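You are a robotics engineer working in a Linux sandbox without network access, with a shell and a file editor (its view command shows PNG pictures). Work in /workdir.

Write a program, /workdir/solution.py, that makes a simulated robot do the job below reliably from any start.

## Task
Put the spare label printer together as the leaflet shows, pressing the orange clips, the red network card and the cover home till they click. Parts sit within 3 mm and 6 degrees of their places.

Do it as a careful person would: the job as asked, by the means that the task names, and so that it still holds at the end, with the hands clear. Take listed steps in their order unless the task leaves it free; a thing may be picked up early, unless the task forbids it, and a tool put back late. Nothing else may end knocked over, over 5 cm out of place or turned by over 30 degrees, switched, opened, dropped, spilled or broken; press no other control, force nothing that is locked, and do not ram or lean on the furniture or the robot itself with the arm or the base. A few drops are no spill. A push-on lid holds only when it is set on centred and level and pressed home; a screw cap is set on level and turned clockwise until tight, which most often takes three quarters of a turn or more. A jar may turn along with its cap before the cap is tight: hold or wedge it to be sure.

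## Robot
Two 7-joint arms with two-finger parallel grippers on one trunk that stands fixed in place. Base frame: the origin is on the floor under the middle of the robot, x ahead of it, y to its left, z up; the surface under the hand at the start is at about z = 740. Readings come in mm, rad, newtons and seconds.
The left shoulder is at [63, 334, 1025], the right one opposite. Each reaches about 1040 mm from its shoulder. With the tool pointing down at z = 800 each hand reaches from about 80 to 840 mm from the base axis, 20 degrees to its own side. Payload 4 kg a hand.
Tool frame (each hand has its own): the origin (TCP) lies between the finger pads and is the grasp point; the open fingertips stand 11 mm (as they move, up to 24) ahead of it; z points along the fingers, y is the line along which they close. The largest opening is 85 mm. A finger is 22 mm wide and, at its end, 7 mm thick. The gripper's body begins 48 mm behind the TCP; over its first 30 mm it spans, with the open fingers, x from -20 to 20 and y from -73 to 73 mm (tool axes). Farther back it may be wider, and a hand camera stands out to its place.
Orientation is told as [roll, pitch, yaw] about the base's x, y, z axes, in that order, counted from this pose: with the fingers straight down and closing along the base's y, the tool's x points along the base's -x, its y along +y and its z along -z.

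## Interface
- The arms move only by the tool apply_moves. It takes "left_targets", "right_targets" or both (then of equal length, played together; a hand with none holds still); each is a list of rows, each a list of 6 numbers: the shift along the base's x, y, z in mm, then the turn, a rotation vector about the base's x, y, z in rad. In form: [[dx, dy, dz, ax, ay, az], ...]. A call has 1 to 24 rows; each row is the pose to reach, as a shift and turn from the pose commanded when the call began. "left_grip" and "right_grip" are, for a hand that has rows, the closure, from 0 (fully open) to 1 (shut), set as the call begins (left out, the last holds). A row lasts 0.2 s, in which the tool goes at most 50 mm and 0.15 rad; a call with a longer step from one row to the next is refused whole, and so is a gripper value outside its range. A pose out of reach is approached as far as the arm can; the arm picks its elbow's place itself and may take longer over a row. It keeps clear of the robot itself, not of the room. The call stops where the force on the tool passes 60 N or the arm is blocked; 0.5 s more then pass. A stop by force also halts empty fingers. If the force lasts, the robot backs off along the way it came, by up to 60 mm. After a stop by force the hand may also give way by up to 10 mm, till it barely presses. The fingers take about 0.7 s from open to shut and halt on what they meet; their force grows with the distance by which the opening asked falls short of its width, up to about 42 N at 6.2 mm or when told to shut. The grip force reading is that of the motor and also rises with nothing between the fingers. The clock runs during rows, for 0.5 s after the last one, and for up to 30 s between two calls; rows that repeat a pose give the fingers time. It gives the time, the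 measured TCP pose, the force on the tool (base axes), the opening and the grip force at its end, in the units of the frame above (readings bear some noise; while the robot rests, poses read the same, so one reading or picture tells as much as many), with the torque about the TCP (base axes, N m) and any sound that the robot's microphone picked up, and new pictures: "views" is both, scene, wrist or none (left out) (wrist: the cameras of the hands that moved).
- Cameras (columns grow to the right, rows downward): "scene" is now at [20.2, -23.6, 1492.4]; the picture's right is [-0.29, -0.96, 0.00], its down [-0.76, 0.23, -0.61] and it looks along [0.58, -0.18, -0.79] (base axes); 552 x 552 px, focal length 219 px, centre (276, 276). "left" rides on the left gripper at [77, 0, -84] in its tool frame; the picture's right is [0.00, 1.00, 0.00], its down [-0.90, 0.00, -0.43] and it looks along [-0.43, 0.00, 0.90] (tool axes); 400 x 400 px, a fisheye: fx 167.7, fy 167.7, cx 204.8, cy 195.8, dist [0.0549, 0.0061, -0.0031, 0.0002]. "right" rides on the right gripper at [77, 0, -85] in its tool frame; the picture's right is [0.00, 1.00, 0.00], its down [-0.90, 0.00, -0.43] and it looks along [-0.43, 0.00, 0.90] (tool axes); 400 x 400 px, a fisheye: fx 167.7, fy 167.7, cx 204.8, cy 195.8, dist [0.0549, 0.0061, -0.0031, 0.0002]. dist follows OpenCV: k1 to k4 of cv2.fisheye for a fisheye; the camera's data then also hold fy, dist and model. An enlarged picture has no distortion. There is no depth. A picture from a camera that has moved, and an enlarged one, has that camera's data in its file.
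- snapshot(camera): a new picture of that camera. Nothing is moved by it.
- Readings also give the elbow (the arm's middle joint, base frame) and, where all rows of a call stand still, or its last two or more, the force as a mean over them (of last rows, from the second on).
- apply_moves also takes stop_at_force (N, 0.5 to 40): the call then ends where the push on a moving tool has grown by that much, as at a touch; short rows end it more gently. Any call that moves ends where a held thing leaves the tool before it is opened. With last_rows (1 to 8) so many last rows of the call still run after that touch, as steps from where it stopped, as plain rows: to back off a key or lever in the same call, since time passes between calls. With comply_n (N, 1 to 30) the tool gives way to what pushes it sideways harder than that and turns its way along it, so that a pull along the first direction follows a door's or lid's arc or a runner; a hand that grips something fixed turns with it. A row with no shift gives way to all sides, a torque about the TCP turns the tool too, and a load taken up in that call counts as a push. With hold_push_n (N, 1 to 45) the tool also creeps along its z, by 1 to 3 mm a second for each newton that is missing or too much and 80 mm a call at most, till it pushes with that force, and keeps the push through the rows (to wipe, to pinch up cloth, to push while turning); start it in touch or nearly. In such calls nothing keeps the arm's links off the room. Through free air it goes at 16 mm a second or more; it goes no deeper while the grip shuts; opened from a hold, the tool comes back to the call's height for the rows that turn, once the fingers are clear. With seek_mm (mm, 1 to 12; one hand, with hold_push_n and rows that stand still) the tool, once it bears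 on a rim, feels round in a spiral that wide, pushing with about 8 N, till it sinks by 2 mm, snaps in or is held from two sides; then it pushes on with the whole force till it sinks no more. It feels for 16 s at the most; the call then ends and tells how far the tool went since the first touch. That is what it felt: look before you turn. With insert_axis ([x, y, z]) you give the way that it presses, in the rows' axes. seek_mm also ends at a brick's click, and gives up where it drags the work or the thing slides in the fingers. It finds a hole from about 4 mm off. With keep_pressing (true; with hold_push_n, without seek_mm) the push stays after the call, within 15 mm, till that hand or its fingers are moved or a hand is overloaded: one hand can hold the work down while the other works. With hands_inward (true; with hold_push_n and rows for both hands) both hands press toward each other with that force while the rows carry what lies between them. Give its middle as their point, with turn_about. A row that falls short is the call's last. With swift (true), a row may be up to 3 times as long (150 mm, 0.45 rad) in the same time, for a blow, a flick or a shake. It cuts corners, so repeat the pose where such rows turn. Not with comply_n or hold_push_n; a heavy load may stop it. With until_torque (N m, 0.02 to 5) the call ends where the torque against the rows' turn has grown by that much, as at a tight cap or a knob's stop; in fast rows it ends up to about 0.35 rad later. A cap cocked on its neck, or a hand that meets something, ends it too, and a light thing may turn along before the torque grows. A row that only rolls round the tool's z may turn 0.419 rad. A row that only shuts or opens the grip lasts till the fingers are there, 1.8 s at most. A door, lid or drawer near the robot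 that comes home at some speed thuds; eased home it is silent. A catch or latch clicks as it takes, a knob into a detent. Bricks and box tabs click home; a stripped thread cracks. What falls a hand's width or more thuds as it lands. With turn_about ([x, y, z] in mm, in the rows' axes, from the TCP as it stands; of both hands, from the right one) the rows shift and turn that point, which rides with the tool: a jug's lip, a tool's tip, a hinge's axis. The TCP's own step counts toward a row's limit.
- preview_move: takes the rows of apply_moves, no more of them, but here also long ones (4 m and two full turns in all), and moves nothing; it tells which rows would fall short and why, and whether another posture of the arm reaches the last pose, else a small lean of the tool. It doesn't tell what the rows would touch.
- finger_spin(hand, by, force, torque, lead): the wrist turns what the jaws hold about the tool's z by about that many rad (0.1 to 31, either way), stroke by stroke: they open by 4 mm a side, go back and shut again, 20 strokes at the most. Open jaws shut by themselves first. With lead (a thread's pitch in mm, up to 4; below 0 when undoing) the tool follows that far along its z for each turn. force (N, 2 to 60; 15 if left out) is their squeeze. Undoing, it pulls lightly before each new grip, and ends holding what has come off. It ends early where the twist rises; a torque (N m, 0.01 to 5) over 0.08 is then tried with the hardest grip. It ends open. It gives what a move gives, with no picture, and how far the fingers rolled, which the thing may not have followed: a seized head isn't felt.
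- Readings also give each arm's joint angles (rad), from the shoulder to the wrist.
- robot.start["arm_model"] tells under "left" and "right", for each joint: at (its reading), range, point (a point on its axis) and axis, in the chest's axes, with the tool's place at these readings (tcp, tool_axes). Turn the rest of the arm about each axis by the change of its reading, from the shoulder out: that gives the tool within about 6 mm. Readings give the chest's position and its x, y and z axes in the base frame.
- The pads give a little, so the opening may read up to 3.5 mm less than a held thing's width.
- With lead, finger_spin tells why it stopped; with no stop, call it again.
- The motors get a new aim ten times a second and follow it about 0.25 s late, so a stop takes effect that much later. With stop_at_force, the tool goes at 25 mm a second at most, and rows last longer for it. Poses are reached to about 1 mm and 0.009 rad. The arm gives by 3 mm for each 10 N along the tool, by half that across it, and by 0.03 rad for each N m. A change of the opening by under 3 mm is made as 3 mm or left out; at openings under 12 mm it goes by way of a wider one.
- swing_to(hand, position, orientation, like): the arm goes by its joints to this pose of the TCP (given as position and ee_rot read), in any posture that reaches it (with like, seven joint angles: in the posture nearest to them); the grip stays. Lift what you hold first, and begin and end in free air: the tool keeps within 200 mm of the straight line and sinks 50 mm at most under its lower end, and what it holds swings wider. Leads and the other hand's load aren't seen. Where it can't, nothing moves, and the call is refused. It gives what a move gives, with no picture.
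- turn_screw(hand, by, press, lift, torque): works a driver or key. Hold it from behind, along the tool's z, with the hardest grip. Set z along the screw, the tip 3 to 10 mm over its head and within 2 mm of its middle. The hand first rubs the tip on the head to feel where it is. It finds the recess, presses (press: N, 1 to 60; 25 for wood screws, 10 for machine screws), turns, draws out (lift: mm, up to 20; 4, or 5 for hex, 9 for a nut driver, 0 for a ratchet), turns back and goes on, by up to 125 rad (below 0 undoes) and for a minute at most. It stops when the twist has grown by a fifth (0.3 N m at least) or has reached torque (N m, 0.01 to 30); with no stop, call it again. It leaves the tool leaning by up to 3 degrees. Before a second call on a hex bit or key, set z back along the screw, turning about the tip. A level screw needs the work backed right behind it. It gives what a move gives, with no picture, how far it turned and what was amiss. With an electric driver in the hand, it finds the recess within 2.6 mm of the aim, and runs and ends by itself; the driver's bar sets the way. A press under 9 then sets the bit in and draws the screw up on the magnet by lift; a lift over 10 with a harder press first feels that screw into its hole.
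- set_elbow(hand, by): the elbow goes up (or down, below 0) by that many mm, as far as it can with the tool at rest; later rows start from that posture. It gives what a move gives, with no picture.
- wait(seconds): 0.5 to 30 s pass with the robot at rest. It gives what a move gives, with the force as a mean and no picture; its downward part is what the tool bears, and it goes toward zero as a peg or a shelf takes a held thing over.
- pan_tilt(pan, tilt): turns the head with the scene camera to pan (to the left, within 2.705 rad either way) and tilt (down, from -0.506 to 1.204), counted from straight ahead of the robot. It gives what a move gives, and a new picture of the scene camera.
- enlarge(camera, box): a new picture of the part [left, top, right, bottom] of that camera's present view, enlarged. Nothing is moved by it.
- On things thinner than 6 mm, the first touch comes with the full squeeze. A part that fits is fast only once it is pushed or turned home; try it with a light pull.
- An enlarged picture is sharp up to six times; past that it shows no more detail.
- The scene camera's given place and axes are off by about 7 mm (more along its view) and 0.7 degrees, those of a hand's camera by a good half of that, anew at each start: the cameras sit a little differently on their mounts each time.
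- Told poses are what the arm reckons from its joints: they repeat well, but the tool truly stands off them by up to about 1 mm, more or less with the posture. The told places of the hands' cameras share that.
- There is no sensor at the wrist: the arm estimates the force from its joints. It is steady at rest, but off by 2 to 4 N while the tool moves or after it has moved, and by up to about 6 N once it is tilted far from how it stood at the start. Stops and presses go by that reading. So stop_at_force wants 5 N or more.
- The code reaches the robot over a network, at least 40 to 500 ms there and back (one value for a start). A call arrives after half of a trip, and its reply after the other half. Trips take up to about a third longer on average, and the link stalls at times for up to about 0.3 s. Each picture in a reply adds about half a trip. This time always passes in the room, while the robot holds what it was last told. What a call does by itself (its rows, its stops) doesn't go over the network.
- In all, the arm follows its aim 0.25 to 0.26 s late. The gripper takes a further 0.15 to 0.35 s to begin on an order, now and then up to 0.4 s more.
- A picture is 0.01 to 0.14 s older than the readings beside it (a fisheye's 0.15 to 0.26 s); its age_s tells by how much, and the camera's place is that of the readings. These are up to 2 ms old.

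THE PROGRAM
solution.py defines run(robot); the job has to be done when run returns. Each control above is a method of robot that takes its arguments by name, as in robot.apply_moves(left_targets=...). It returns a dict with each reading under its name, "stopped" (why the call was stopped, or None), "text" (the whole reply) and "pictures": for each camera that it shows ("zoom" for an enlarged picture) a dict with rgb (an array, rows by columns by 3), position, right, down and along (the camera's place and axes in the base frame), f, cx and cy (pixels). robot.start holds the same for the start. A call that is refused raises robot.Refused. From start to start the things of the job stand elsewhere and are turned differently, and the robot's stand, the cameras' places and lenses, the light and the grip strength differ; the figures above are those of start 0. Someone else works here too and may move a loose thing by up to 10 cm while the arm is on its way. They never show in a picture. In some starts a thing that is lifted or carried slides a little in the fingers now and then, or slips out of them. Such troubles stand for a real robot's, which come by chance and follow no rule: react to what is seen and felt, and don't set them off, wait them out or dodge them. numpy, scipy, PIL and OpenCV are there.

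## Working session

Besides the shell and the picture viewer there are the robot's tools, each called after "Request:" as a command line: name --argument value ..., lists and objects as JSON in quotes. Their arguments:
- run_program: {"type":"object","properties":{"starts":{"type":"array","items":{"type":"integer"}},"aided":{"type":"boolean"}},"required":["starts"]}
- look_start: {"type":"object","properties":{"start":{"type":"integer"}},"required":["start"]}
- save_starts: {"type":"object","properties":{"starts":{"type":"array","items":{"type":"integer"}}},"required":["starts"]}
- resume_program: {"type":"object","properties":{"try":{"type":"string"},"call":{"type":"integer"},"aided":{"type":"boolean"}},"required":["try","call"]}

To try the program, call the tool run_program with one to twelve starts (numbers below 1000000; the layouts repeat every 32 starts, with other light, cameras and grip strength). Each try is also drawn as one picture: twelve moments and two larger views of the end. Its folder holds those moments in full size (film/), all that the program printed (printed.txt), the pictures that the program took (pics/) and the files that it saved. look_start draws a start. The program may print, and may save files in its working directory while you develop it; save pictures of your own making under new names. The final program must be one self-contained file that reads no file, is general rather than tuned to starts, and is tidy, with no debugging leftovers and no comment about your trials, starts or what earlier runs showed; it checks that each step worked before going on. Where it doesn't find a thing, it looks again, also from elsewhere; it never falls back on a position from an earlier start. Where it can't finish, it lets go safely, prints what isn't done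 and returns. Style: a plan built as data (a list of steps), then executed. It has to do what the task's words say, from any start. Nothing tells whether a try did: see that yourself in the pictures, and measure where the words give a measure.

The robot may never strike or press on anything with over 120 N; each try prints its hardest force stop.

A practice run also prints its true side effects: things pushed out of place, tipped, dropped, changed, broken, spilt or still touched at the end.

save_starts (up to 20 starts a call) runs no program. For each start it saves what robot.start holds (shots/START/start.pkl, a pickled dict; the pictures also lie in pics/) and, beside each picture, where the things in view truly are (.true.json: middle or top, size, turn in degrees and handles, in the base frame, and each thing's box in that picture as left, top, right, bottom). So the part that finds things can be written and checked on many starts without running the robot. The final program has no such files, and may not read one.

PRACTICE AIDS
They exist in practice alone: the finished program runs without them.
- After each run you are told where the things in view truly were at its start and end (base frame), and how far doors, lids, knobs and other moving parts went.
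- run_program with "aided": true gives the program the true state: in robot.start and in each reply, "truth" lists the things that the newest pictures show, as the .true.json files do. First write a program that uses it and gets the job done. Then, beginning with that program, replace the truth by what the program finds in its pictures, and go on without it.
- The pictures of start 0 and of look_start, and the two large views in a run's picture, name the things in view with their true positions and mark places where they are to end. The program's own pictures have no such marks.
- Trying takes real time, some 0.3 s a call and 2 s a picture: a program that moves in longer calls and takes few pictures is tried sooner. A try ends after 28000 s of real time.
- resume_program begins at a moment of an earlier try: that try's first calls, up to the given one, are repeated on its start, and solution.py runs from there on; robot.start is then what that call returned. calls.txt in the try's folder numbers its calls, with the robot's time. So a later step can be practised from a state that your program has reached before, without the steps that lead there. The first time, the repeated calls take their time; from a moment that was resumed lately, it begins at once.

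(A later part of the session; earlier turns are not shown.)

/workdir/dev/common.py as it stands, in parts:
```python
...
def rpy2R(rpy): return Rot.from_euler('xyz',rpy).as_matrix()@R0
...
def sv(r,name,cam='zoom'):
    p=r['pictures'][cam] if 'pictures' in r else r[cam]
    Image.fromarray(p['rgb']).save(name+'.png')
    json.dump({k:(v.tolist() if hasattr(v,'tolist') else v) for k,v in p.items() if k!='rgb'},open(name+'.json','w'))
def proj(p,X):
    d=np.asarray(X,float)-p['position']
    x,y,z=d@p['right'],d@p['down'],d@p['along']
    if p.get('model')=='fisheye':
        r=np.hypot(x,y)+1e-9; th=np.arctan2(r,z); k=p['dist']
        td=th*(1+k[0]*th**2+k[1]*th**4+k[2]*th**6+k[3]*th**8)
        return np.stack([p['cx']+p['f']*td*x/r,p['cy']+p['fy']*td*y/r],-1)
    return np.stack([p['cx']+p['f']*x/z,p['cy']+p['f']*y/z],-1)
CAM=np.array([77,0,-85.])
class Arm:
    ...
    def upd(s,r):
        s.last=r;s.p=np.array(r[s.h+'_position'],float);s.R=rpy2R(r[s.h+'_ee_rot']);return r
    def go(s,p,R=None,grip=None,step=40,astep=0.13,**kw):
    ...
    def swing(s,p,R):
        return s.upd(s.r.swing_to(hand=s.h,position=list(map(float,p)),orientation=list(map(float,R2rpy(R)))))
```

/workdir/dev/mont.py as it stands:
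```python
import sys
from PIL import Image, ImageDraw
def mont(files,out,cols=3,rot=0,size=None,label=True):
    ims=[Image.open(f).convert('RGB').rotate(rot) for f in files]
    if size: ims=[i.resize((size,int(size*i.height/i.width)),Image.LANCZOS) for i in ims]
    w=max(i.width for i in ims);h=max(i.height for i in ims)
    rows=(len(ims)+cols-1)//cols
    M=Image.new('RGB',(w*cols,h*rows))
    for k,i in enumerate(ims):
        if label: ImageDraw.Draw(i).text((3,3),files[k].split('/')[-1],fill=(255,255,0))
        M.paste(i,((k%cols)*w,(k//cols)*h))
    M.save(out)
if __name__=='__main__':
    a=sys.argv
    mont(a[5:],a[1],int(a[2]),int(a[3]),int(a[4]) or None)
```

View /tmp/m.png

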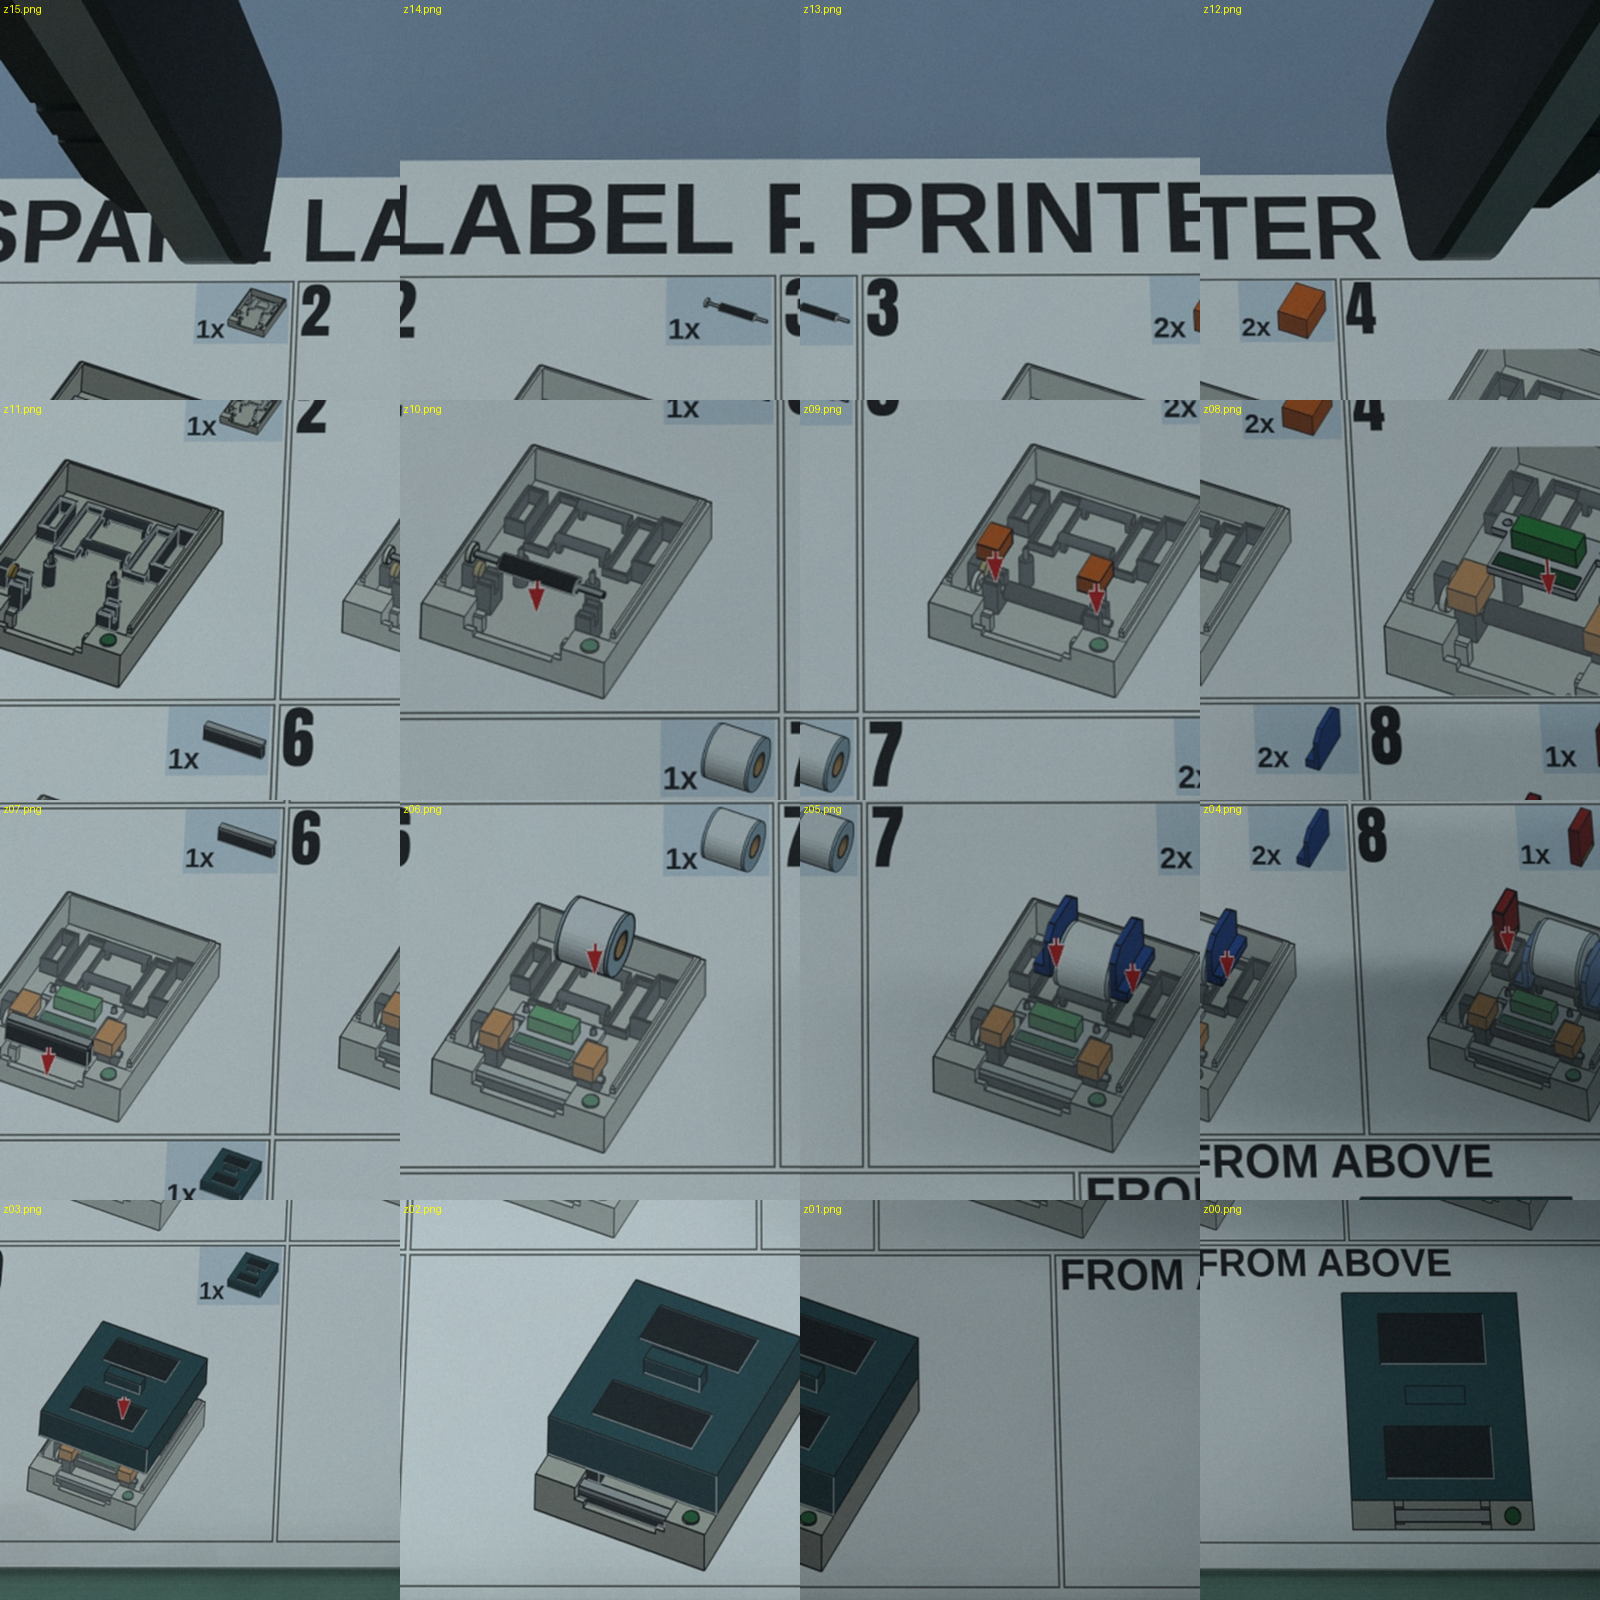

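```bash
cd /workdir; cat runs/004_start1/z00.json; echo; cat runs/004_start1/z05.json; echo; python3 - <<'EOF'
import json,glob
import numpy as np
names={}
for s in range(16):
    T={}
    for c in ('scene','left','right'):
        for t in json.load(open(f'shots/{s}/pics/000_{c}.true.json'))['things']:
            T[(t['name'],tuple(t['centre']))]=t
    print(s,' | '.join(f"{t['name'][-9:]} {t['centre'][0]:.0f},{t['centre'][1]:.0f},{t['centre'][2]:.0f} y{t['yaw']:.0f}"+(f" t{t['tilt']}" if t['tilt'] else '') for t in T.values() if t['name']!='thumb nut'))
    for t in T.values(): names.setdefault(t['name'],set()).add((tuple(t['size']),t['tilt'],tuple(t['foot_top_z'])))
for k,v in names.items(): print(k,v)
EOF
```

```text
{"position": [644.9, -320.4, 1049.6], "right": [-0.003, 1.0, -0.0015], "down": [0.3663, 0.0024, 0.9305], "along": [0.9305, 0.0022, -0.3663], "f": 909.9, "cx": 584.9, "cy": 746.8, "age_s": 0.212}
{"position": [644.9, -320.4, 1049.8], "right": [-0.0028, 1.0, -0.0011], "down": [0.366, 0.002, 0.9306], "along": [0.9306, 0.0022, -0.366], "f": 1215.6, "cx": 354.2, "cy": 551.3, "age_s": 0.208}
0 nter base 616,-301,767 y-89 | en roller 529,-85,757 y-5 t90 | rint head 811,19,751 y132 | peel bar 398,-81,754 y47 | abel roll 703,-102,777 y-5 t90 | oll guide 661,36,767 y-111 | oll guide 685,171,767 y-169 | tery pack 392,-430,768 y36 | ring clip 391,-300,748 y-101 | ring clip 667,-425,748 y-133 | work card 537,105,746 y92 t90 | ter cover 687,-580,771 y175
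1 nter base 654,-310,767 y-104 | en roller 566,-99,757 y6 t90 | rint head 392,-341,751 y-39 | peel bar 467,26,754 y-89 | abel roll 741,-85,777 y6 t90 | oll guide 647,89,767 y-128 | oll guide 409,-61,767 y-138 | tery pack 489,-542,768 y-132 | ring clip 497,-332,748 y-178 | ring clip 614,-454,748 y16 | work card 457,118,746 y-134 t90 | ter cover 704,-659,771 y96
2 nter base 602,-287,767 y-91 | en roller 516,-99,757 y1 t90 | rint head 414,-326,751 y7 | peel bar 430,-48,754 y29 | abel roll 691,-99,777 y1 t90 | oll guide 376,52,767 y-48 | oll guide 819,-12,767 y-174 | tery pack 756,-446,768 y106 | ring clip 749,-286,748 y157 | ring clip 576,-412,748 y72 | work card 726,59,746 y106 t90 | ter cover 612,-648,771 y-146 | rts board 617,-100,746 y-89
3 nter base 639,-377,767 y-92 | en roller 561,-84,757 y-22 t90 | rint head 713,-42,757 y-115 t8 | peel bar 466,-337,754 y-27 | abel roll 723,-152,777 y-22 t90 | oll guide 661,112,767 y-111 | oll guide 414,11,767 y12 | tery pack 599,-701,768 y-166 | ring clip 530,-679,748 y47 | ring clip 535,-531,748 y-108 | work card 547,66,746 y118 t90 | ter cover 692,-565,771 y-91 | rts board 653,-124,746 y-112
4 nter base 692,-316,767 y-83 | en roller 609,-116,757 y7 t90 | rint head 665,-38,759 y-174 | peel bar 603,88,754 y97 | abel roll 784,-97,777 y7 t90 | oll guide 390,0,767 y142 | oll guide 705,78,767 y-60 | tery pack 411,-629,768 y-163 | ring clip 477,-161,748 y-124 | ring clip 624,-473,748 y77 | work card 453,-74,746 y159 t90 | ter cover 675,-625,771 y-71
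5 nter base 637,-326,767 y-87 | en roller 574,-124,757 y-2 t90 | rint head 402,-332,751 y124 | peel bar 446,-99,754 y134 | abel roll 749,-133,777 y-2 t90 | oll guide 802,-9,767 y111 | oll guide 689,2,767 y172 | tery pack 532,-537,768 y-156 | ring clip 418,-613,748 y-87 | ring clip 479,-367,748 y-108 | work card 862,-69,746 y-22 t90 | ter cover 677,-557,771 y-104
6 nter base 608,-343,767 y-161 | en roller 529,-102,757 y0 t90 | rint head 597,-65,759 y108 | peel bar 562,49,754 y-125 | abel roll 705,-105,777 y0 t90 | oll guide 641,103,767 y-174 | oll guide 800,-67,767 y48 | tery pack 472,-525,768 y15 | ring clip 533,-593,748 y138 | ring clip 405,-321,748 y53 | work card 794,23,746 y-160 t90 | ter cover 687,-608,771 y3 | rts board 630,-105,746 y-90
7 nter base 627,-354,767 y-89 | en roller 536,-47,757 y-5 t90 | rint head 370,-327,751 y9 | peel bar 664,86,754 y-49 | abel roll 711,-65,777 y-5 t90 | oll guide 313,-15,767 y120 | oll guide 478,92,767 y154 | tery pack 420,-546,768 y-8 | ring clip 427,-193,748 y159 | ring clip 465,-431,748 y159 | work card 827,70,746 y118 t90 | ter cover 659,-675,771 y-161 | rts board 636,-59,746 y-95
8 nter base 659,-316,767 y-3 | en roller 552,-95,757 y-4 t90 | rint head 685,-14,757 y-99 t9 | peel bar 462,-139,754 y124 | abel roll 727,-109,777 y-4 t90 | oll guide 294,-36,767 y174 | oll guide 494,43,767 y-163 | tery pack 462,-315,768 y-12 | ring clip 522,-436,748 y144 | ring clip 534,-343,748 y173 | work card 713,111,746 y26 t90 | ter cover 532,-697,771 y113
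9 nter base 579,-298,767 y-91 | en roller 559,-100,757 y6 t90 | rint head 447,-94,751 y175 | peel bar 471,-14,754 y-34 | abel roll 734,-83,777 y6 t90 | oll guide 377,115,767 y72 | oll guide 889,-24,767 y15 | tery pack 330,-396,768 y153 | ring clip 462,-574,748 y-132 | ring clip 402,-361,748 y113 | work card 773,123,746 y-55 t90 | ter cover 619,-585,771 y-127 | rts board 660,-92,746 y-84
10 nter base 583,-340,767 y-93 | en roller 557,-140,757 y20 t90 | rint head 437,-139,751 y-51 | peel bar 427,153,754 y84 | abel roll 723,-83,777 y20 t90 | oll guide 625,75,767 y7 | oll guide 550,96,767 y132 | tery pack 762,-327,768 y179 | ring clip 412,-414,748 y86 | ring clip 399,-272,748 y121 | work card 417,62,746 y-29 t90 | ter cover 621,-718,771 y-51 | rts board 653,-108,746 y-70
11 nter base 601,-320,767 y-90 | en roller 529,-103,757 y0 t90 | rint head 683,-186,759 y18 | peel bar 440,70,754 y-99 | abel roll 705,-105,777 y0 t90 | oll guide 629,46,767 y-108 | oll guide 770,61,767 y-10 | tery pack 495,-481,768 y-19 | ring clip 558,-446,748 y-42 | ring clip 409,-306,748 y-143 | work card 504,51,746 y77 t90 | ter cover 652,-586,771 y174
12 nter base 513,-357,767 y-1 | en roller 529,-103,757 y0 t90 | rint head 607,-65,759 y-4 | peel bar 383,-219,754 y177 | abel roll 705,-105,777 y0 t90 | oll guide 692,-232,767 y108 | oll guide 405,21,767 y-146 | tery pack 387,-493,768 y-171 | ring clip 434,-580,748 y-122 | ring clip 718,-362,748 y-52 | work card 683,70,746 y-155 t90 | ter cover 616,-653,771 y-168 | rts board 630,-105,746 y-90
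13 nter base 653,-484,767 y-75 | en roller 536,-196,757 y-2 t90 | rint head 442,-325,751 y14 | peel bar 330,-282,754 y167 | abel roll 712,-203,777 y-2 t90 | oll guide 375,-147,767 y-167 | oll guide 615,30,767 y-110 | tery pack 391,-536,768 y121 | ring clip 310,-493,748 y161 | ring clip 474,-532,748 y-163 | work card 715,-328,746 y103 t90 | ter cover 719,-755,771 y-6 | rts board 637,-201,746 y-92
14 nter base 602,-375,767 y101 | en roller 541,-138,757 y8 t90 | rint head 468,67,751 y125 | peel bar 383,-41,754 y-26 | abel roll 715,-117,777 y8 t90 | oll guide 691,22,767 y115 | oll guide 591,72,767 y-113 | tery pack 446,-249,768 y-162 | ring clip 430,-407,748 y-175 | ring clip 541,-510,748 y-149 | work card 358,-183,746 y96 t90 | ter cover 679,-677,771 y-22 | rts board 641,-127,746 y-82
15 nter base 668,-303,767 y-99 | en roller 609,-82,757 y-2 t90 | rint head 892,-24,751 y-5 | peel bar 440,96,754 y136 | abel roll 785,-89,777 y-2 t90 | oll guide 811,44,767 y-63 | oll guide 519,-20,767 y-145 | tery pack 587,-515,768 y163 | ring clip 559,-647,748 y-41 | ring clip 479,-511,748 y-10 | work card 735,134,746 y133 t90 | ter cover 736,-550,771 y-170
spare printer base {((168.0, 208.0, 55.0), 0, (740.0, 795.0))}
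platen roller {((18.0, 18.0, 125.0), 90, (747.0, 768.0))}
print head {((82.0, 50.0, 22.0), 8, (740.0, 773.0)), ((82.0, 50.0, 22.0), 9, (739.0, 775.0)), ((82.0, 50.0, 22.0), 0, (748.0, 770.0)), ((82.0, 50.0, 22.0), 0, (740.0, 762.0))}
peel bar {((88.0, 10.0, 28.0), 0, (740.0, 768.0))}
narrow label roll {((58.0, 58.0, 52.0), 90, (748.0, 806.0))}
roll guide {((16.0, 60.0, 54.0), 0, (740.0, 794.0))}
battery pack {((18.0, 50.0, 56.0), 0, (740.0, 796.0))}
bearing clip {((20.0, 29.0, 17.0), 0, (740.0, 757.0))}
network card {((12.0, 36.0, 52.0), 90, (740.0, 752.0))}
spare printer cover {((168.0, 183.0, 63.0), 0, (740.0, 803.0))}
thumb nut {((27.0, 27.0, 16.0), 0, (740.0, 756.0))}
parts board {((160.0, 250.0, 12.0), 0, (740.0, 752.0))}
```

```bash
cd /workdir; python3 - <<'EOF'
import pickle
from PIL import Image, ImageDraw
M=Image.new('RGB',(4*500,4*340))
for s in range(16):
    d=pickle.load(open(f'shots/{s}/start.pkl','rb'))
    im=Image.fromarray(d['scene']['rgb']).crop((150,170,425,357)).resize((500,340),Image.LANCZOS)
    ImageDraw.Draw(im).text((3,3),str(s),fill=(255,255,0))
    M.paste(im,((s%4)*500,(s//4)*340))
    print(s,d['left_position'],d['right_position'],d['head pan, tilt'],d['scene']['f'],d['scene']['position'],d['right']['f'],d['right']['cx'],d['right']['cy'],d['chest position'])
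M.save('/tmp/m.png')
EOF
```

```text
Traceback (most recent call last):
  File "<stdin>", line 6, in <module>
KeyError: 'scene'
```

View /tmp/m.png

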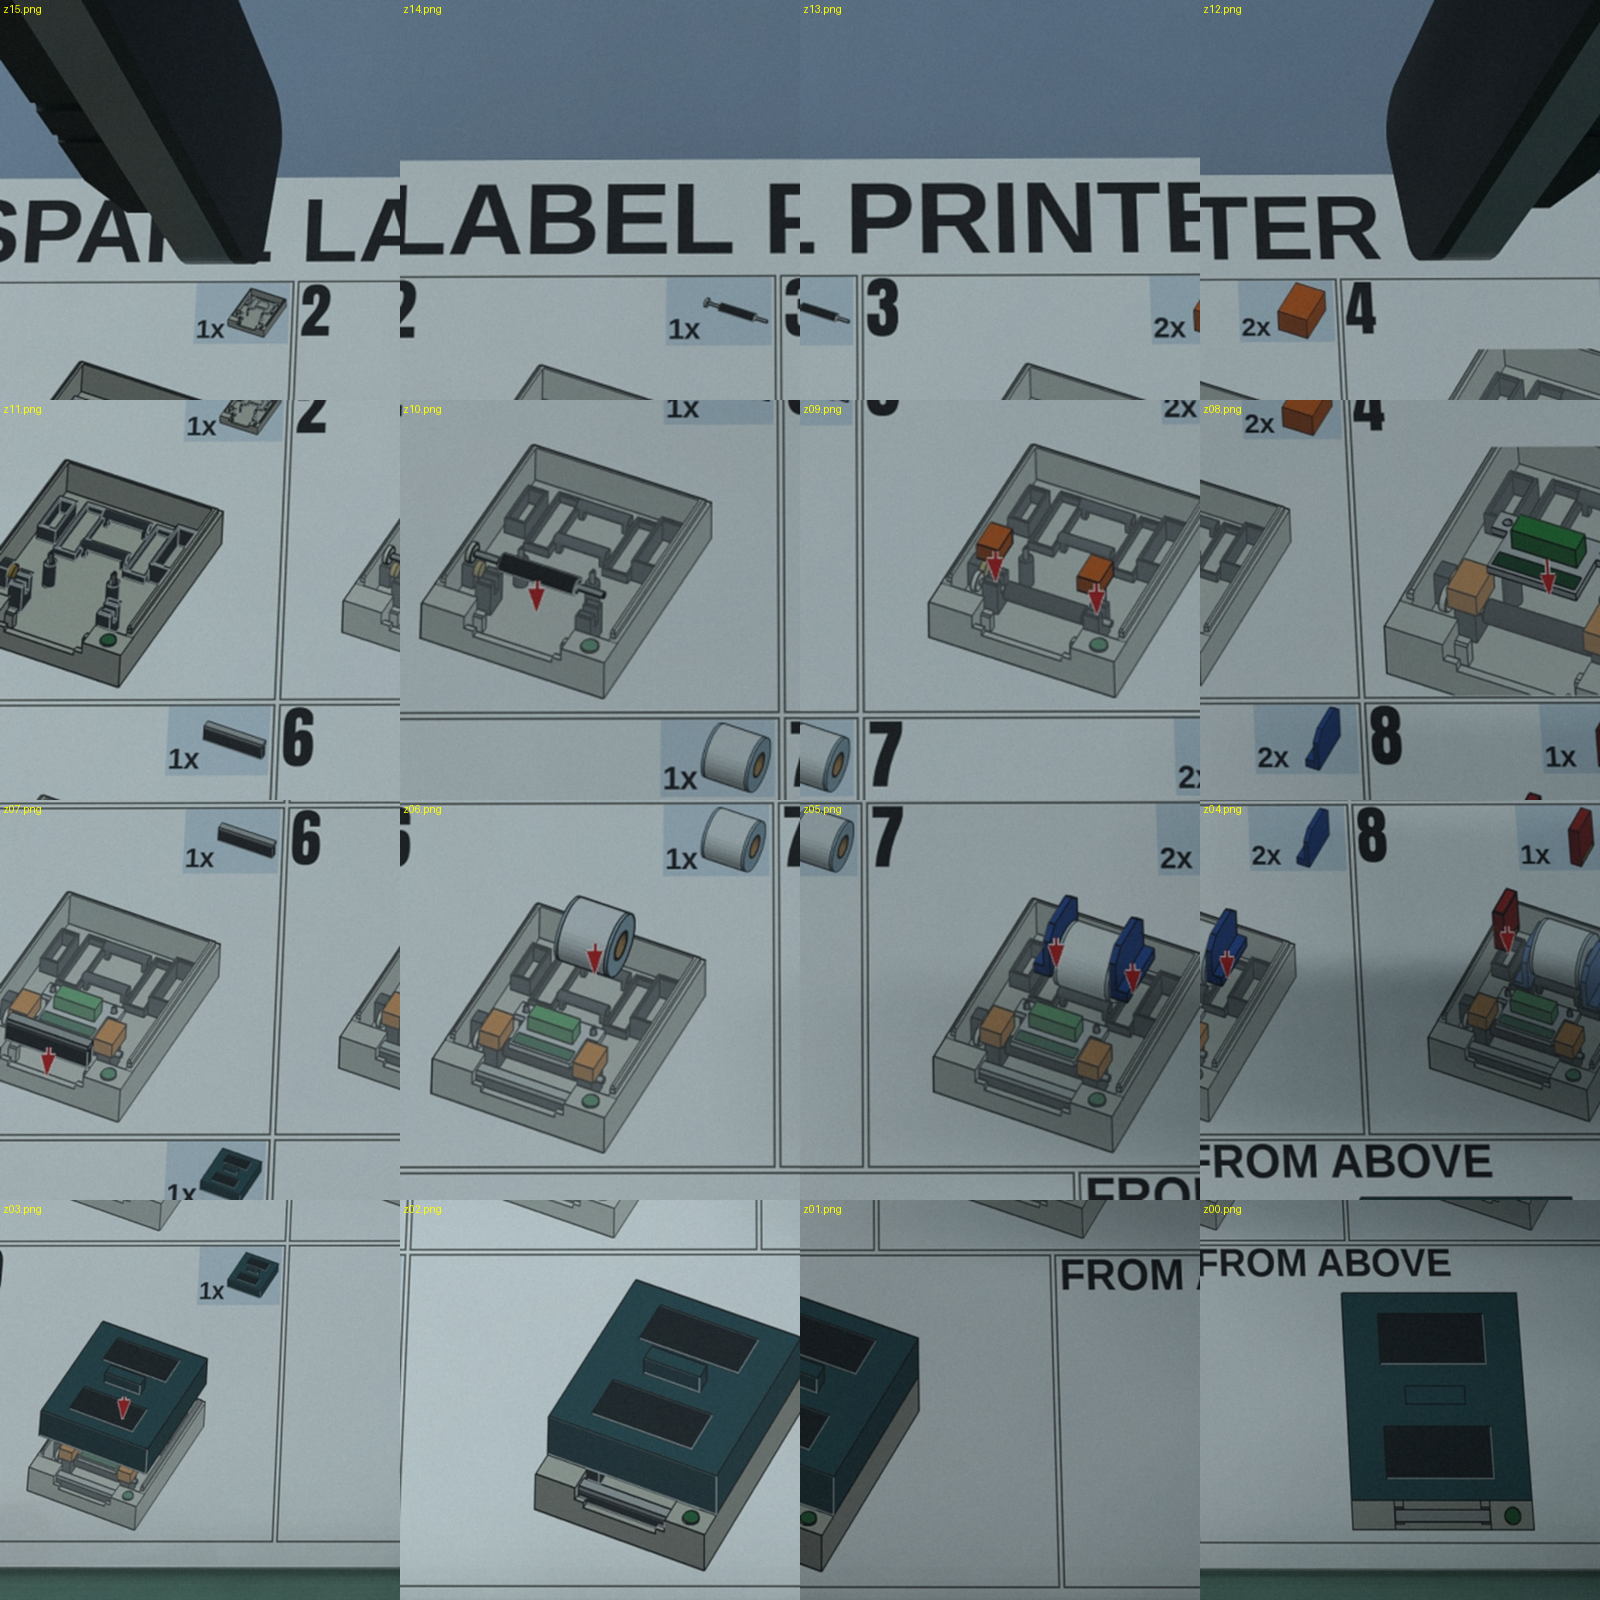

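```bash
cd /workdir; python3 - <<'EOF'
import pickle
from PIL import Image, ImageDraw
M=Image.new('RGB',(4*400,4*272))
for s in range(16):
    d=pickle.load(open(f'shots/{s}/start.pkl','rb')); P=d['pictures']
    im=Image.fromarray(P['scene']['rgb']).crop((150,170,425,357)).resize((400,272),Image.LANCZOS)
    ImageDraw.Draw(im).text((3,3),str(s),fill=(255,255,0))
    M.paste(im,((s%4)*400,(s//4)*272))
    print(s,d['left_position'],d['right_position'],d['head pan, tilt'],P['scene']['f'],P['scene']['position'],P['right']['f'],P['right']['cx'],P['right']['cy'],d['chest position'])
M.save('/tmp/m2.png')
EOF
```

```text
0 [374.7, 34.4, 1008.9] [447.4, -308.6, 1056.4] [-0.3, 0.913] 219.0 [  20.2  -23.6 1492.4] 167.7 204.8 195.8 [0.2, 0.2, 1024.8]
1 [375.5, 7.0, 1094.6] [477.4, -467.1, 1019.2] [-0.33, 0.911] 248.7 [  19.6  -25.9 1492.5] 167.7 204.8 195.8 [-0.0, -0.1, 1024.7]
2 [376.5, 11.1, 1043.0] [482.8, -481.5, 1039.9] [-0.457, 0.953] 277.3 [  13.3  -34.  1489.3] 167.7 204.8 195.8 [-0.1, -0.0, 1024.9]
3 [455.2, -66.6, 1096.3] [347.8, -539.3, 1073.6] [-0.346, 0.908] 225.9 [  19.4  -27.2 1492.8] 167.7 204.8 195.8 [-0.1, 0.0, 1024.8]
4 [450.2, 93.3, 1083.8] [421.2, -343.5, 1067.6] [-0.4, 1.002] 269.5 [  12.2  -28.8 1485.6] 167.7 204.8 195.8 [0.1, 0.3, 1024.7]
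5 [376.3, -2.8, 1088.9] [504.4, -455.8, 1019.4] [-0.403, 0.894] 244.0 [  18.5  -31.8 1494. ] 167.7 204.8 195.8 [0.0, -0.0, 1024.7]
6 [542.2, 37.0, 1094.6] [495.2, -384.1, 1010.8] [-0.286, 0.887] 222.0 [  22.   -22.9 1494.5] 167.7 204.8 195.8 [-0.1, 0.1, 1024.7]
7 [376.4, 9.8, 1029.4] [520.2, -431.2, 1014.1] [-0.344, 0.983] 252.1 [  14.8  -25.3 1487. ] 167.7 204.8 195.8 [0.0, 0.2, 1024.7]
8 [376.1, 0.4, 1085.8] [466.9, -418.3, 1060.1] [-0.447, 0.974] 218.5 [  12.5  -32.7 1487.6] 167.7 204.8 195.8 [-0.0, 0.0, 1024.7]
9 [376.2, -8.9, 1049.6] [413.4, -414.0, 1036.7] [-0.4, 0.972] 247.4 [  14.   -29.6 1487.9] 167.7 204.8 195.8 [0.1, -0.1, 1024.8]
10 [542.0, 38.4, 1081.6] [443.0, -315.6, 1076.9] [-0.36, 1.045] 277.0 [  10.4  -24.9 1482.5] 167.7 204.8 195.8 [0.0, 0.1, 1024.8]
11 [450.6, 92.1, 1093.0] [482.8, -400.9, 1035.9] [-0.333, 0.909] 212.7 [  19.5  -26.2 1492.6] 167.7 204.8 195.8 [-0.1, 0.1, 1024.8]
12 [376.1, 3.6, 1026.8] [266.8, -373.9, 1078.3] [-0.417, 0.935] 211.3 [  19.2  -33.3 1485.4] 167.7 204.8 195.8 [-0.2, -0.1, 1024.8]
13 [537.1, -79.2, 1013.0] [355.9, -488.6, 1006.7] [-0.508, 0.866] 234.7 [  16.2  -40.2 1496.3] 167.7 204.8 195.8 [0.1, -0.2, 1024.8]
14 [542.7, 30.7, 1066.7] [447.8, -440.0, 1036.1] [-0.374, 0.941] 210.0 [  16.7  -28.6 1490.2] 167.7 204.8 195.8 [-0.0, -0.2, 1024.7]
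15 [539.0, 71.9, 1032.2] [525.8, -540.2, 1005.8] [-0.34, 1.011] 275.0 [  13.2  -24.4 1485. ] 167.7 204.8 195.8 [0.0, -0.0, 1024.7]
```

View /tmp/m2.png

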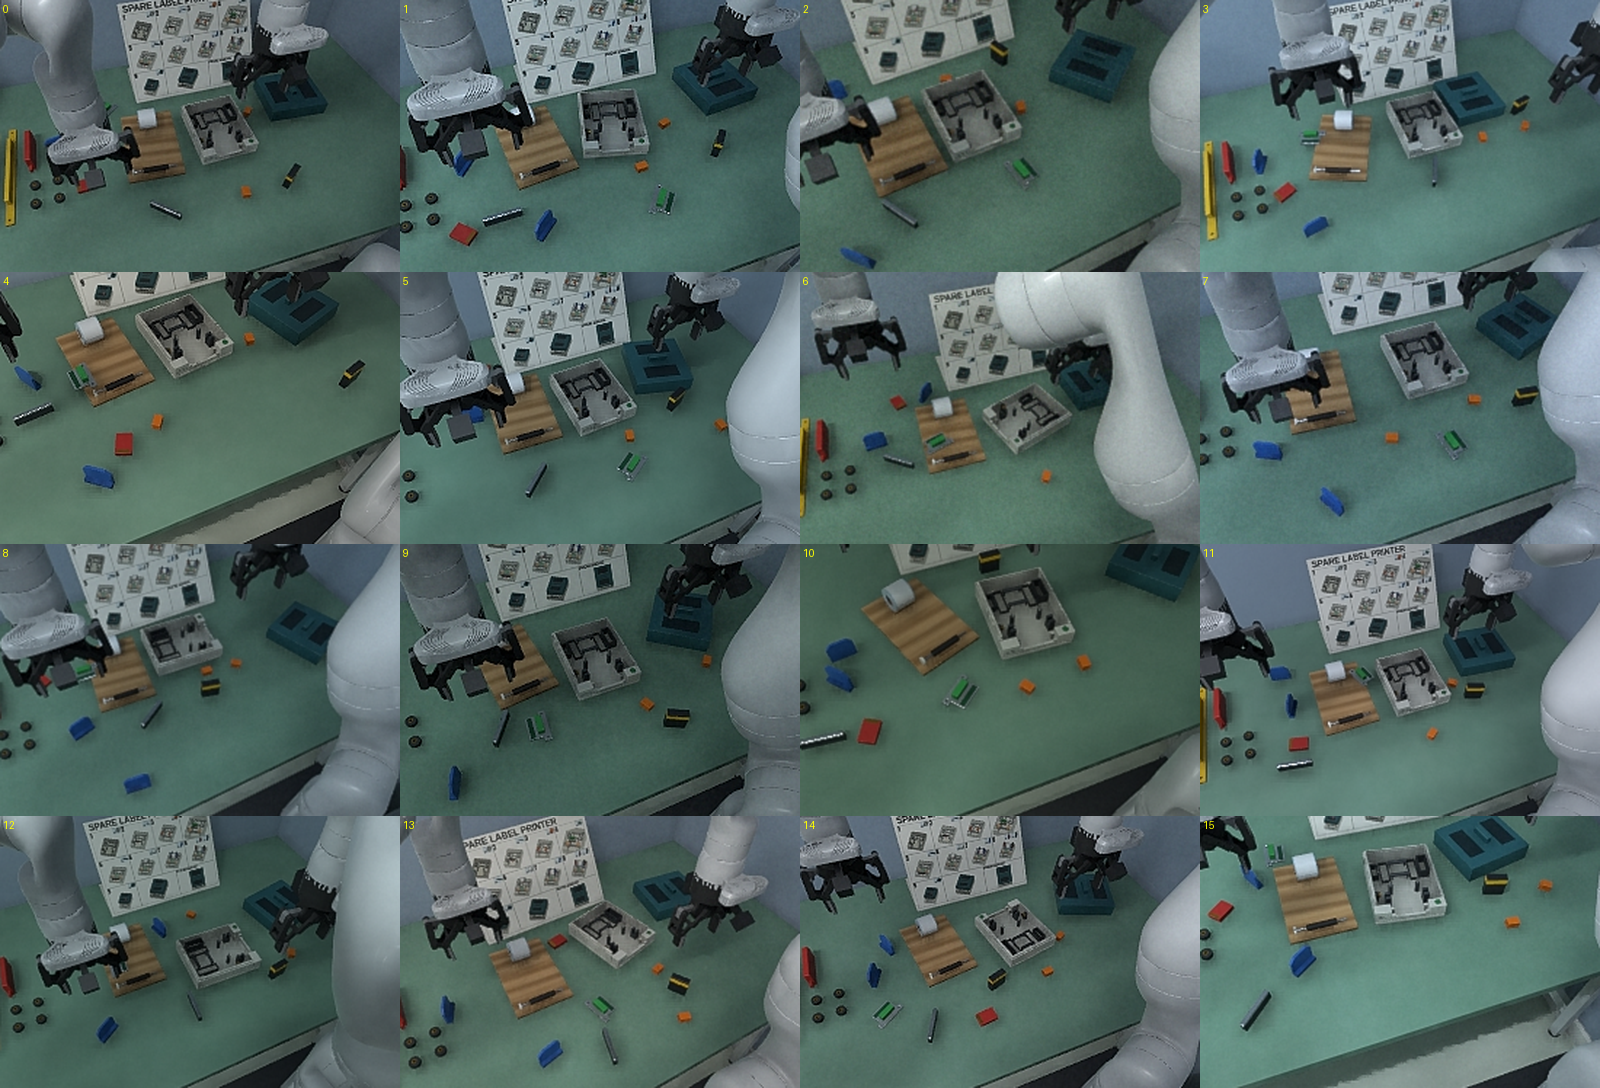

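```bash
cd /workdir; cat > dev/e2.py <<'EOF'
def zoomat(robot,A,X,half_mm,name):
    cam=A.h
    pic=dict(robot.start['pictures'][cam]); s=robot.start
    Rs=rpy2R(s[cam+'_ee_rot']); ps=np.array(s[cam+'_position'])
    T=A.R@Rs.T
    pic['position']=A.p+T@(pic['position']-ps)
    for k in('right','down','along'):pic[k]=T@pic[k]
    u,v=proj(pic,X); half=half_mm/np.linalg.norm(X-pic['position'])*170
    r=robot.enlarge(camera=cam,box=[float(u-half),float(v-half),float(u+half),float(v+half)])
    r['pictures']['zoom']['tcp']=A.p; r['pictures']['zoom']['R']=A.R
    sv(r,name); return r
def things(r):
    t=r['truth']; return t['things'] if isinstance(t,dict) else t
def run(robot):
    A=Arm(robot,'right');L=Arm(robot,'left')
    L.go([400,300,1050])
    T={}
    for t in things(robot.start): T.setdefault(t['name'],t)
    b=T['spare printer base']; c=np.array(b['centre']); yb=np.radians(b['yaw'])
    Rb=Rot.from_euler('z',yb).as_matrix()
    k=0
    for yaw in (0,np.pi/2,np.pi-.01,-np.pi/2):
        R=rpy2R([0,0,yaw])
        for off,h in ((0,900),(-70,850)):
            cam=c+R@np.array([-off,0,0]); cam[2]=h+85
            p=cam-R@CAM
            if off==0: A.swing(p+[0,0,40],R)
            A.go(p,R); robot.wait(seconds=0.5)
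            r=A.upd(robot.snapshot(camera='right')); r['pictures']['right']['tcp']=A.p; r['pictures']['right']['R']=A.R; sv(r,f'b{k}','right')
            zoomat(robot,A,c,130,f'b{k}_a')
            for i,(x,y) in enumerate(((-45,-60),(45,-60),(-45,40),(45,40))):
                zoomat(robot,A,c+Rb@[x,y,0],60,f'b{k}_{i}')
            k+=1
        A.go(A.p+[0,0,80])
EOF
cat dev/common.py dev/e2.py > solution.py
```

```text
(no output)
```

Request:
run_program --starts '[11]' --aided true

```text
start 11: the program crashed; ended at 6 s after 5 calls; force stops 0; side effects: none; picture: runs/005_start11/film.png
truly, at the start (base frame, mm): spare printer base middle [601.0, -320.0, 767.0], turned -90.0 degrees; platen roller middle [529.0, -103.0, 757.0], turned 0.0 degrees; print head middle [683.0, -186.0, 759.0], turned 18.0 degrees; peel bar middle [440.0, 70.0, 754.0], turned -99.0 degrees; narrow label roll middle [705.0, -105.0, 777.0], turned 0.0 degrees; roll guide middle [629.0, 46.0, 767.0], turned -108.0 degrees; roll guide middle [770.0, 61.0, 767.0], turned -10.0 degrees; battery pack middle [495.0, -481.0, 768.0], turned -19.0 degrees; bearing clip middle [558.0, -446.0, 748.0], turned -42.0 degrees; bearing clip middle [409.0, -306.0, 748.0], turned -143.0 degrees; network card middle [504.0, 51.0, 746.0], turned 77.0 degrees; spare printer cover middle [652.0, -586.0, 771.0], turned 174.0 degrees; thumb nut middle [515.0, 178.0, 748.0], turned 90.0 degrees; thumb nut middle [573.0, 178.0, 748.0], turned 90.0 degrees; thumb nut middle [515.0, 238.0, 748.0], turned 90.0 degrees; thumb nut middle [573.0, 238.0, 748.0], turned 90.0 degrees
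truly, at the end (base frame, mm): spare printer base middle [601.0, -320.0, 767.0], turned -90.0 degrees; platen roller middle [529.0, -103.0, 757.0], turned 0.0 degrees; print head middle [683.0, -186.0, 759.0], turned 18.0 degrees; peel bar middle [440.0, 70.0, 754.0], turned -99.0 degrees; narrow label roll middle [705.0, -105.0, 777.0], turned 0.0 degrees; roll guide middle [629.0, 46.0, 767.0], turned -108.0 degrees; roll guide middle [770.0, 61.0, 767.0], turned -10.0 degrees; battery pack middle [495.0, -481.0, 768.0], turned -19.0 degrees; bearing clip middle [558.0, -446.0, 748.0], turned -42.0 degrees; bearing clip middle [409.0, -306.0, 748.0], turned -143.0 degrees; network card middle [504.0, 51.0, 746.0], turned 77.0 degrees; spare printer cover middle [652.0, -586.0, 771.0], turned 174.0 degrees; leaflet middle [919.0, -320.0, 873.0], turned -90.0 degrees; parts board middle [630.0, -105.0, 746.0], turned -90.0 degrees; thumb nut middle [515.0, 238.0, 748.0], turned 90.0 degrees; thumb nut middle [515.0, 178.0, 748.0], turned 90.0 degrees
Traceback (most recent call last):
  File "solution.py", line 68, in run
    r=A.upd(robot.snapshot(camera='right')); r['pictures']['right']['tcp']=A.p; r['pictures']['right']['R']=A.R; sv(r,f'b{k}','right')
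  File "solution.py", line 24, in upd
    s.last=r;s.p=np.array(r[s.h+'_position'],float);s.R=rpy2R(r[s.h+'_ee_rot']);return r
                          ~^^^^^^^^^^^^^^^^^
KeyError: 'right_position'
```

```bash
cd /workdir; sed -i "s/A.go(p,R); robot.wait(seconds=0.5)/A.go(p,R); A.upd(robot.wait(seconds=0.5))/; s/r=A.upd(robot.snapshot(camera='right'));/r=robot.snapshot(camera='right');/" dev/e2.py; cat dev/common.py dev/e2.py > solution.py
```

```text
(no output)
```

Request:
run_program --starts '[11]' --aided true

```text
start 11: the program ran to its end; ended at 53 s after 73 calls; force stops 0; side effects: none; picture: runs/006_start11/film.png
truly, at the start (base frame, mm): spare printer base middle [601.0, -320.0, 767.0], turned -90.0 degrees; platen roller middle [529.0, -103.0, 757.0], turned 0.0 degrees; print head middle [683.0, -186.0, 759.0], turned 18.0 degrees; peel bar middle [440.0, 70.0, 754.0], turned -99.0 degrees; narrow label roll middle [705.0, -105.0, 777.0], turned 0.0 degrees; roll guide middle [629.0, 46.0, 767.0], turned -108.0 degrees; roll guide middle [770.0, 61.0, 767.0], turned -10.0 degrees; battery pack middle [495.0, -481.0, 768.0], turned -19.0 degrees; bearing clip middle [558.0, -446.0, 748.0], turned -42.0 degrees; bearing clip middle [409.0, -306.0, 748.0], turned -143.0 degrees; network card middle [504.0, 51.0, 746.0], turned 77.0 degrees; spare printer cover middle [652.0, -586.0, 771.0], turned 174.0 degrees; thumb nut middle [515.0, 178.0, 748.0], turned 90.0 degrees; thumb nut middle [573.0, 178.0, 748.0], turned 90.0 degrees; thumb nut middle [515.0, 238.0, 748.0], turned 90.0 degrees; thumb nut middle [573.0, 238.0, 748.0], turned 90.0 degrees
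truly, at the end (base frame, mm): spare printer base middle [601.0, -320.0, 767.0], turned -90.0 degrees; platen roller middle [529.0, -103.0, 757.0], turned 0.0 degrees; print head middle [683.0, -186.0, 759.0], turned 18.0 degrees; peel bar middle [440.0, 70.0, 754.0], turned -99.0 degrees; narrow label roll middle [705.0, -105.0, 777.0], turned 0.0 degrees; roll guide middle [629.0, 46.0, 767.0], turned -108.0 degrees; roll guide middle [770.0, 61.0, 767.0], turned -10.0 degrees; battery pack middle [495.0, -481.0, 768.0], turned -19.0 degrees; bearing clip middle [558.0, -446.0, 748.0], turned -42.0 degrees; bearing clip middle [409.0, -306.0, 748.0], turned -143.0 degrees; network card middle [504.0, 51.0, 746.0], turned 77.0 degrees; spare printer cover middle [652.0, -586.0, 771.0], turned 174.0 degrees; parts board middle [630.0, -105.0, 746.0], turned -90.0 degrees; thumb nut middle [515.0, 238.0, 748.0], turned 90.0 degrees; leaflet middle [919.0, -320.0, 873.0], turned -90.0 degrees; thumb nut middle [515.0, 178.0, 748.0], turned 90.0 degrees
```

```bash
cd /workdir; d=runs/006_start11; python3 dev/mont.py /tmp/m.png 4 0 0 $d/b0.png $d/b0_a.png $d/b1_a.png $d/b2_a.png $d/b3_a.png $d/b4_a.png $d/b5_a.png $d/b7_a.png $d/b0_0.png $d/b0_1.png $d/b0_2.png $d/b0_3.png; cat $d/b0.json; cat $d/b0_0.json
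```

```text
{"position": [601.5, -321.1, 985.3], "right": [-0.0059, 1.0, 0.0039], "down": [0.9037, 0.0037, 0.4282], "along": [0.4282, 0.006, -0.9037], "f": 167.7, "cx": 204.8, "cy": 195.8, "fy": 167.7, "dist": [0.0549, 0.0061, -0.0031, 0.0002], "model": "fisheye", "age_s": 0.193, "tcp": [677.5, -319.5, 900.2], "R": [[-0.9999740002086659, -0.0059879372662454185, -0.0040178991991357315], [-0.005999916000416798, 0.9999775721376425, 0.0029759418162433127], [0.003999989333341866, 0.002999971500070024, -0.9999875000500414]]}{"position": [601.5, -321.1, 985.3], "right": [-0.0059, 1.0, 0.0039], "down": [0.9037, 0.0037, 0.4283], "along": [0.4282, 0.006, -0.9037], "f": 393.4, "cx": 66.0, "cy": 591.5, "age_s": 0.201, "tcp": [677.5, -319.5, 900.2], "R": [[-0.9999740002086659, -0.0059879372662454185, -0.0040178991991357315], [-0.005999916000416798, 0.9999775721376425, 0.0029759418162433127], [0.003999989333341866, 0.002999971500070024, -0.9999875000500414]]}
```

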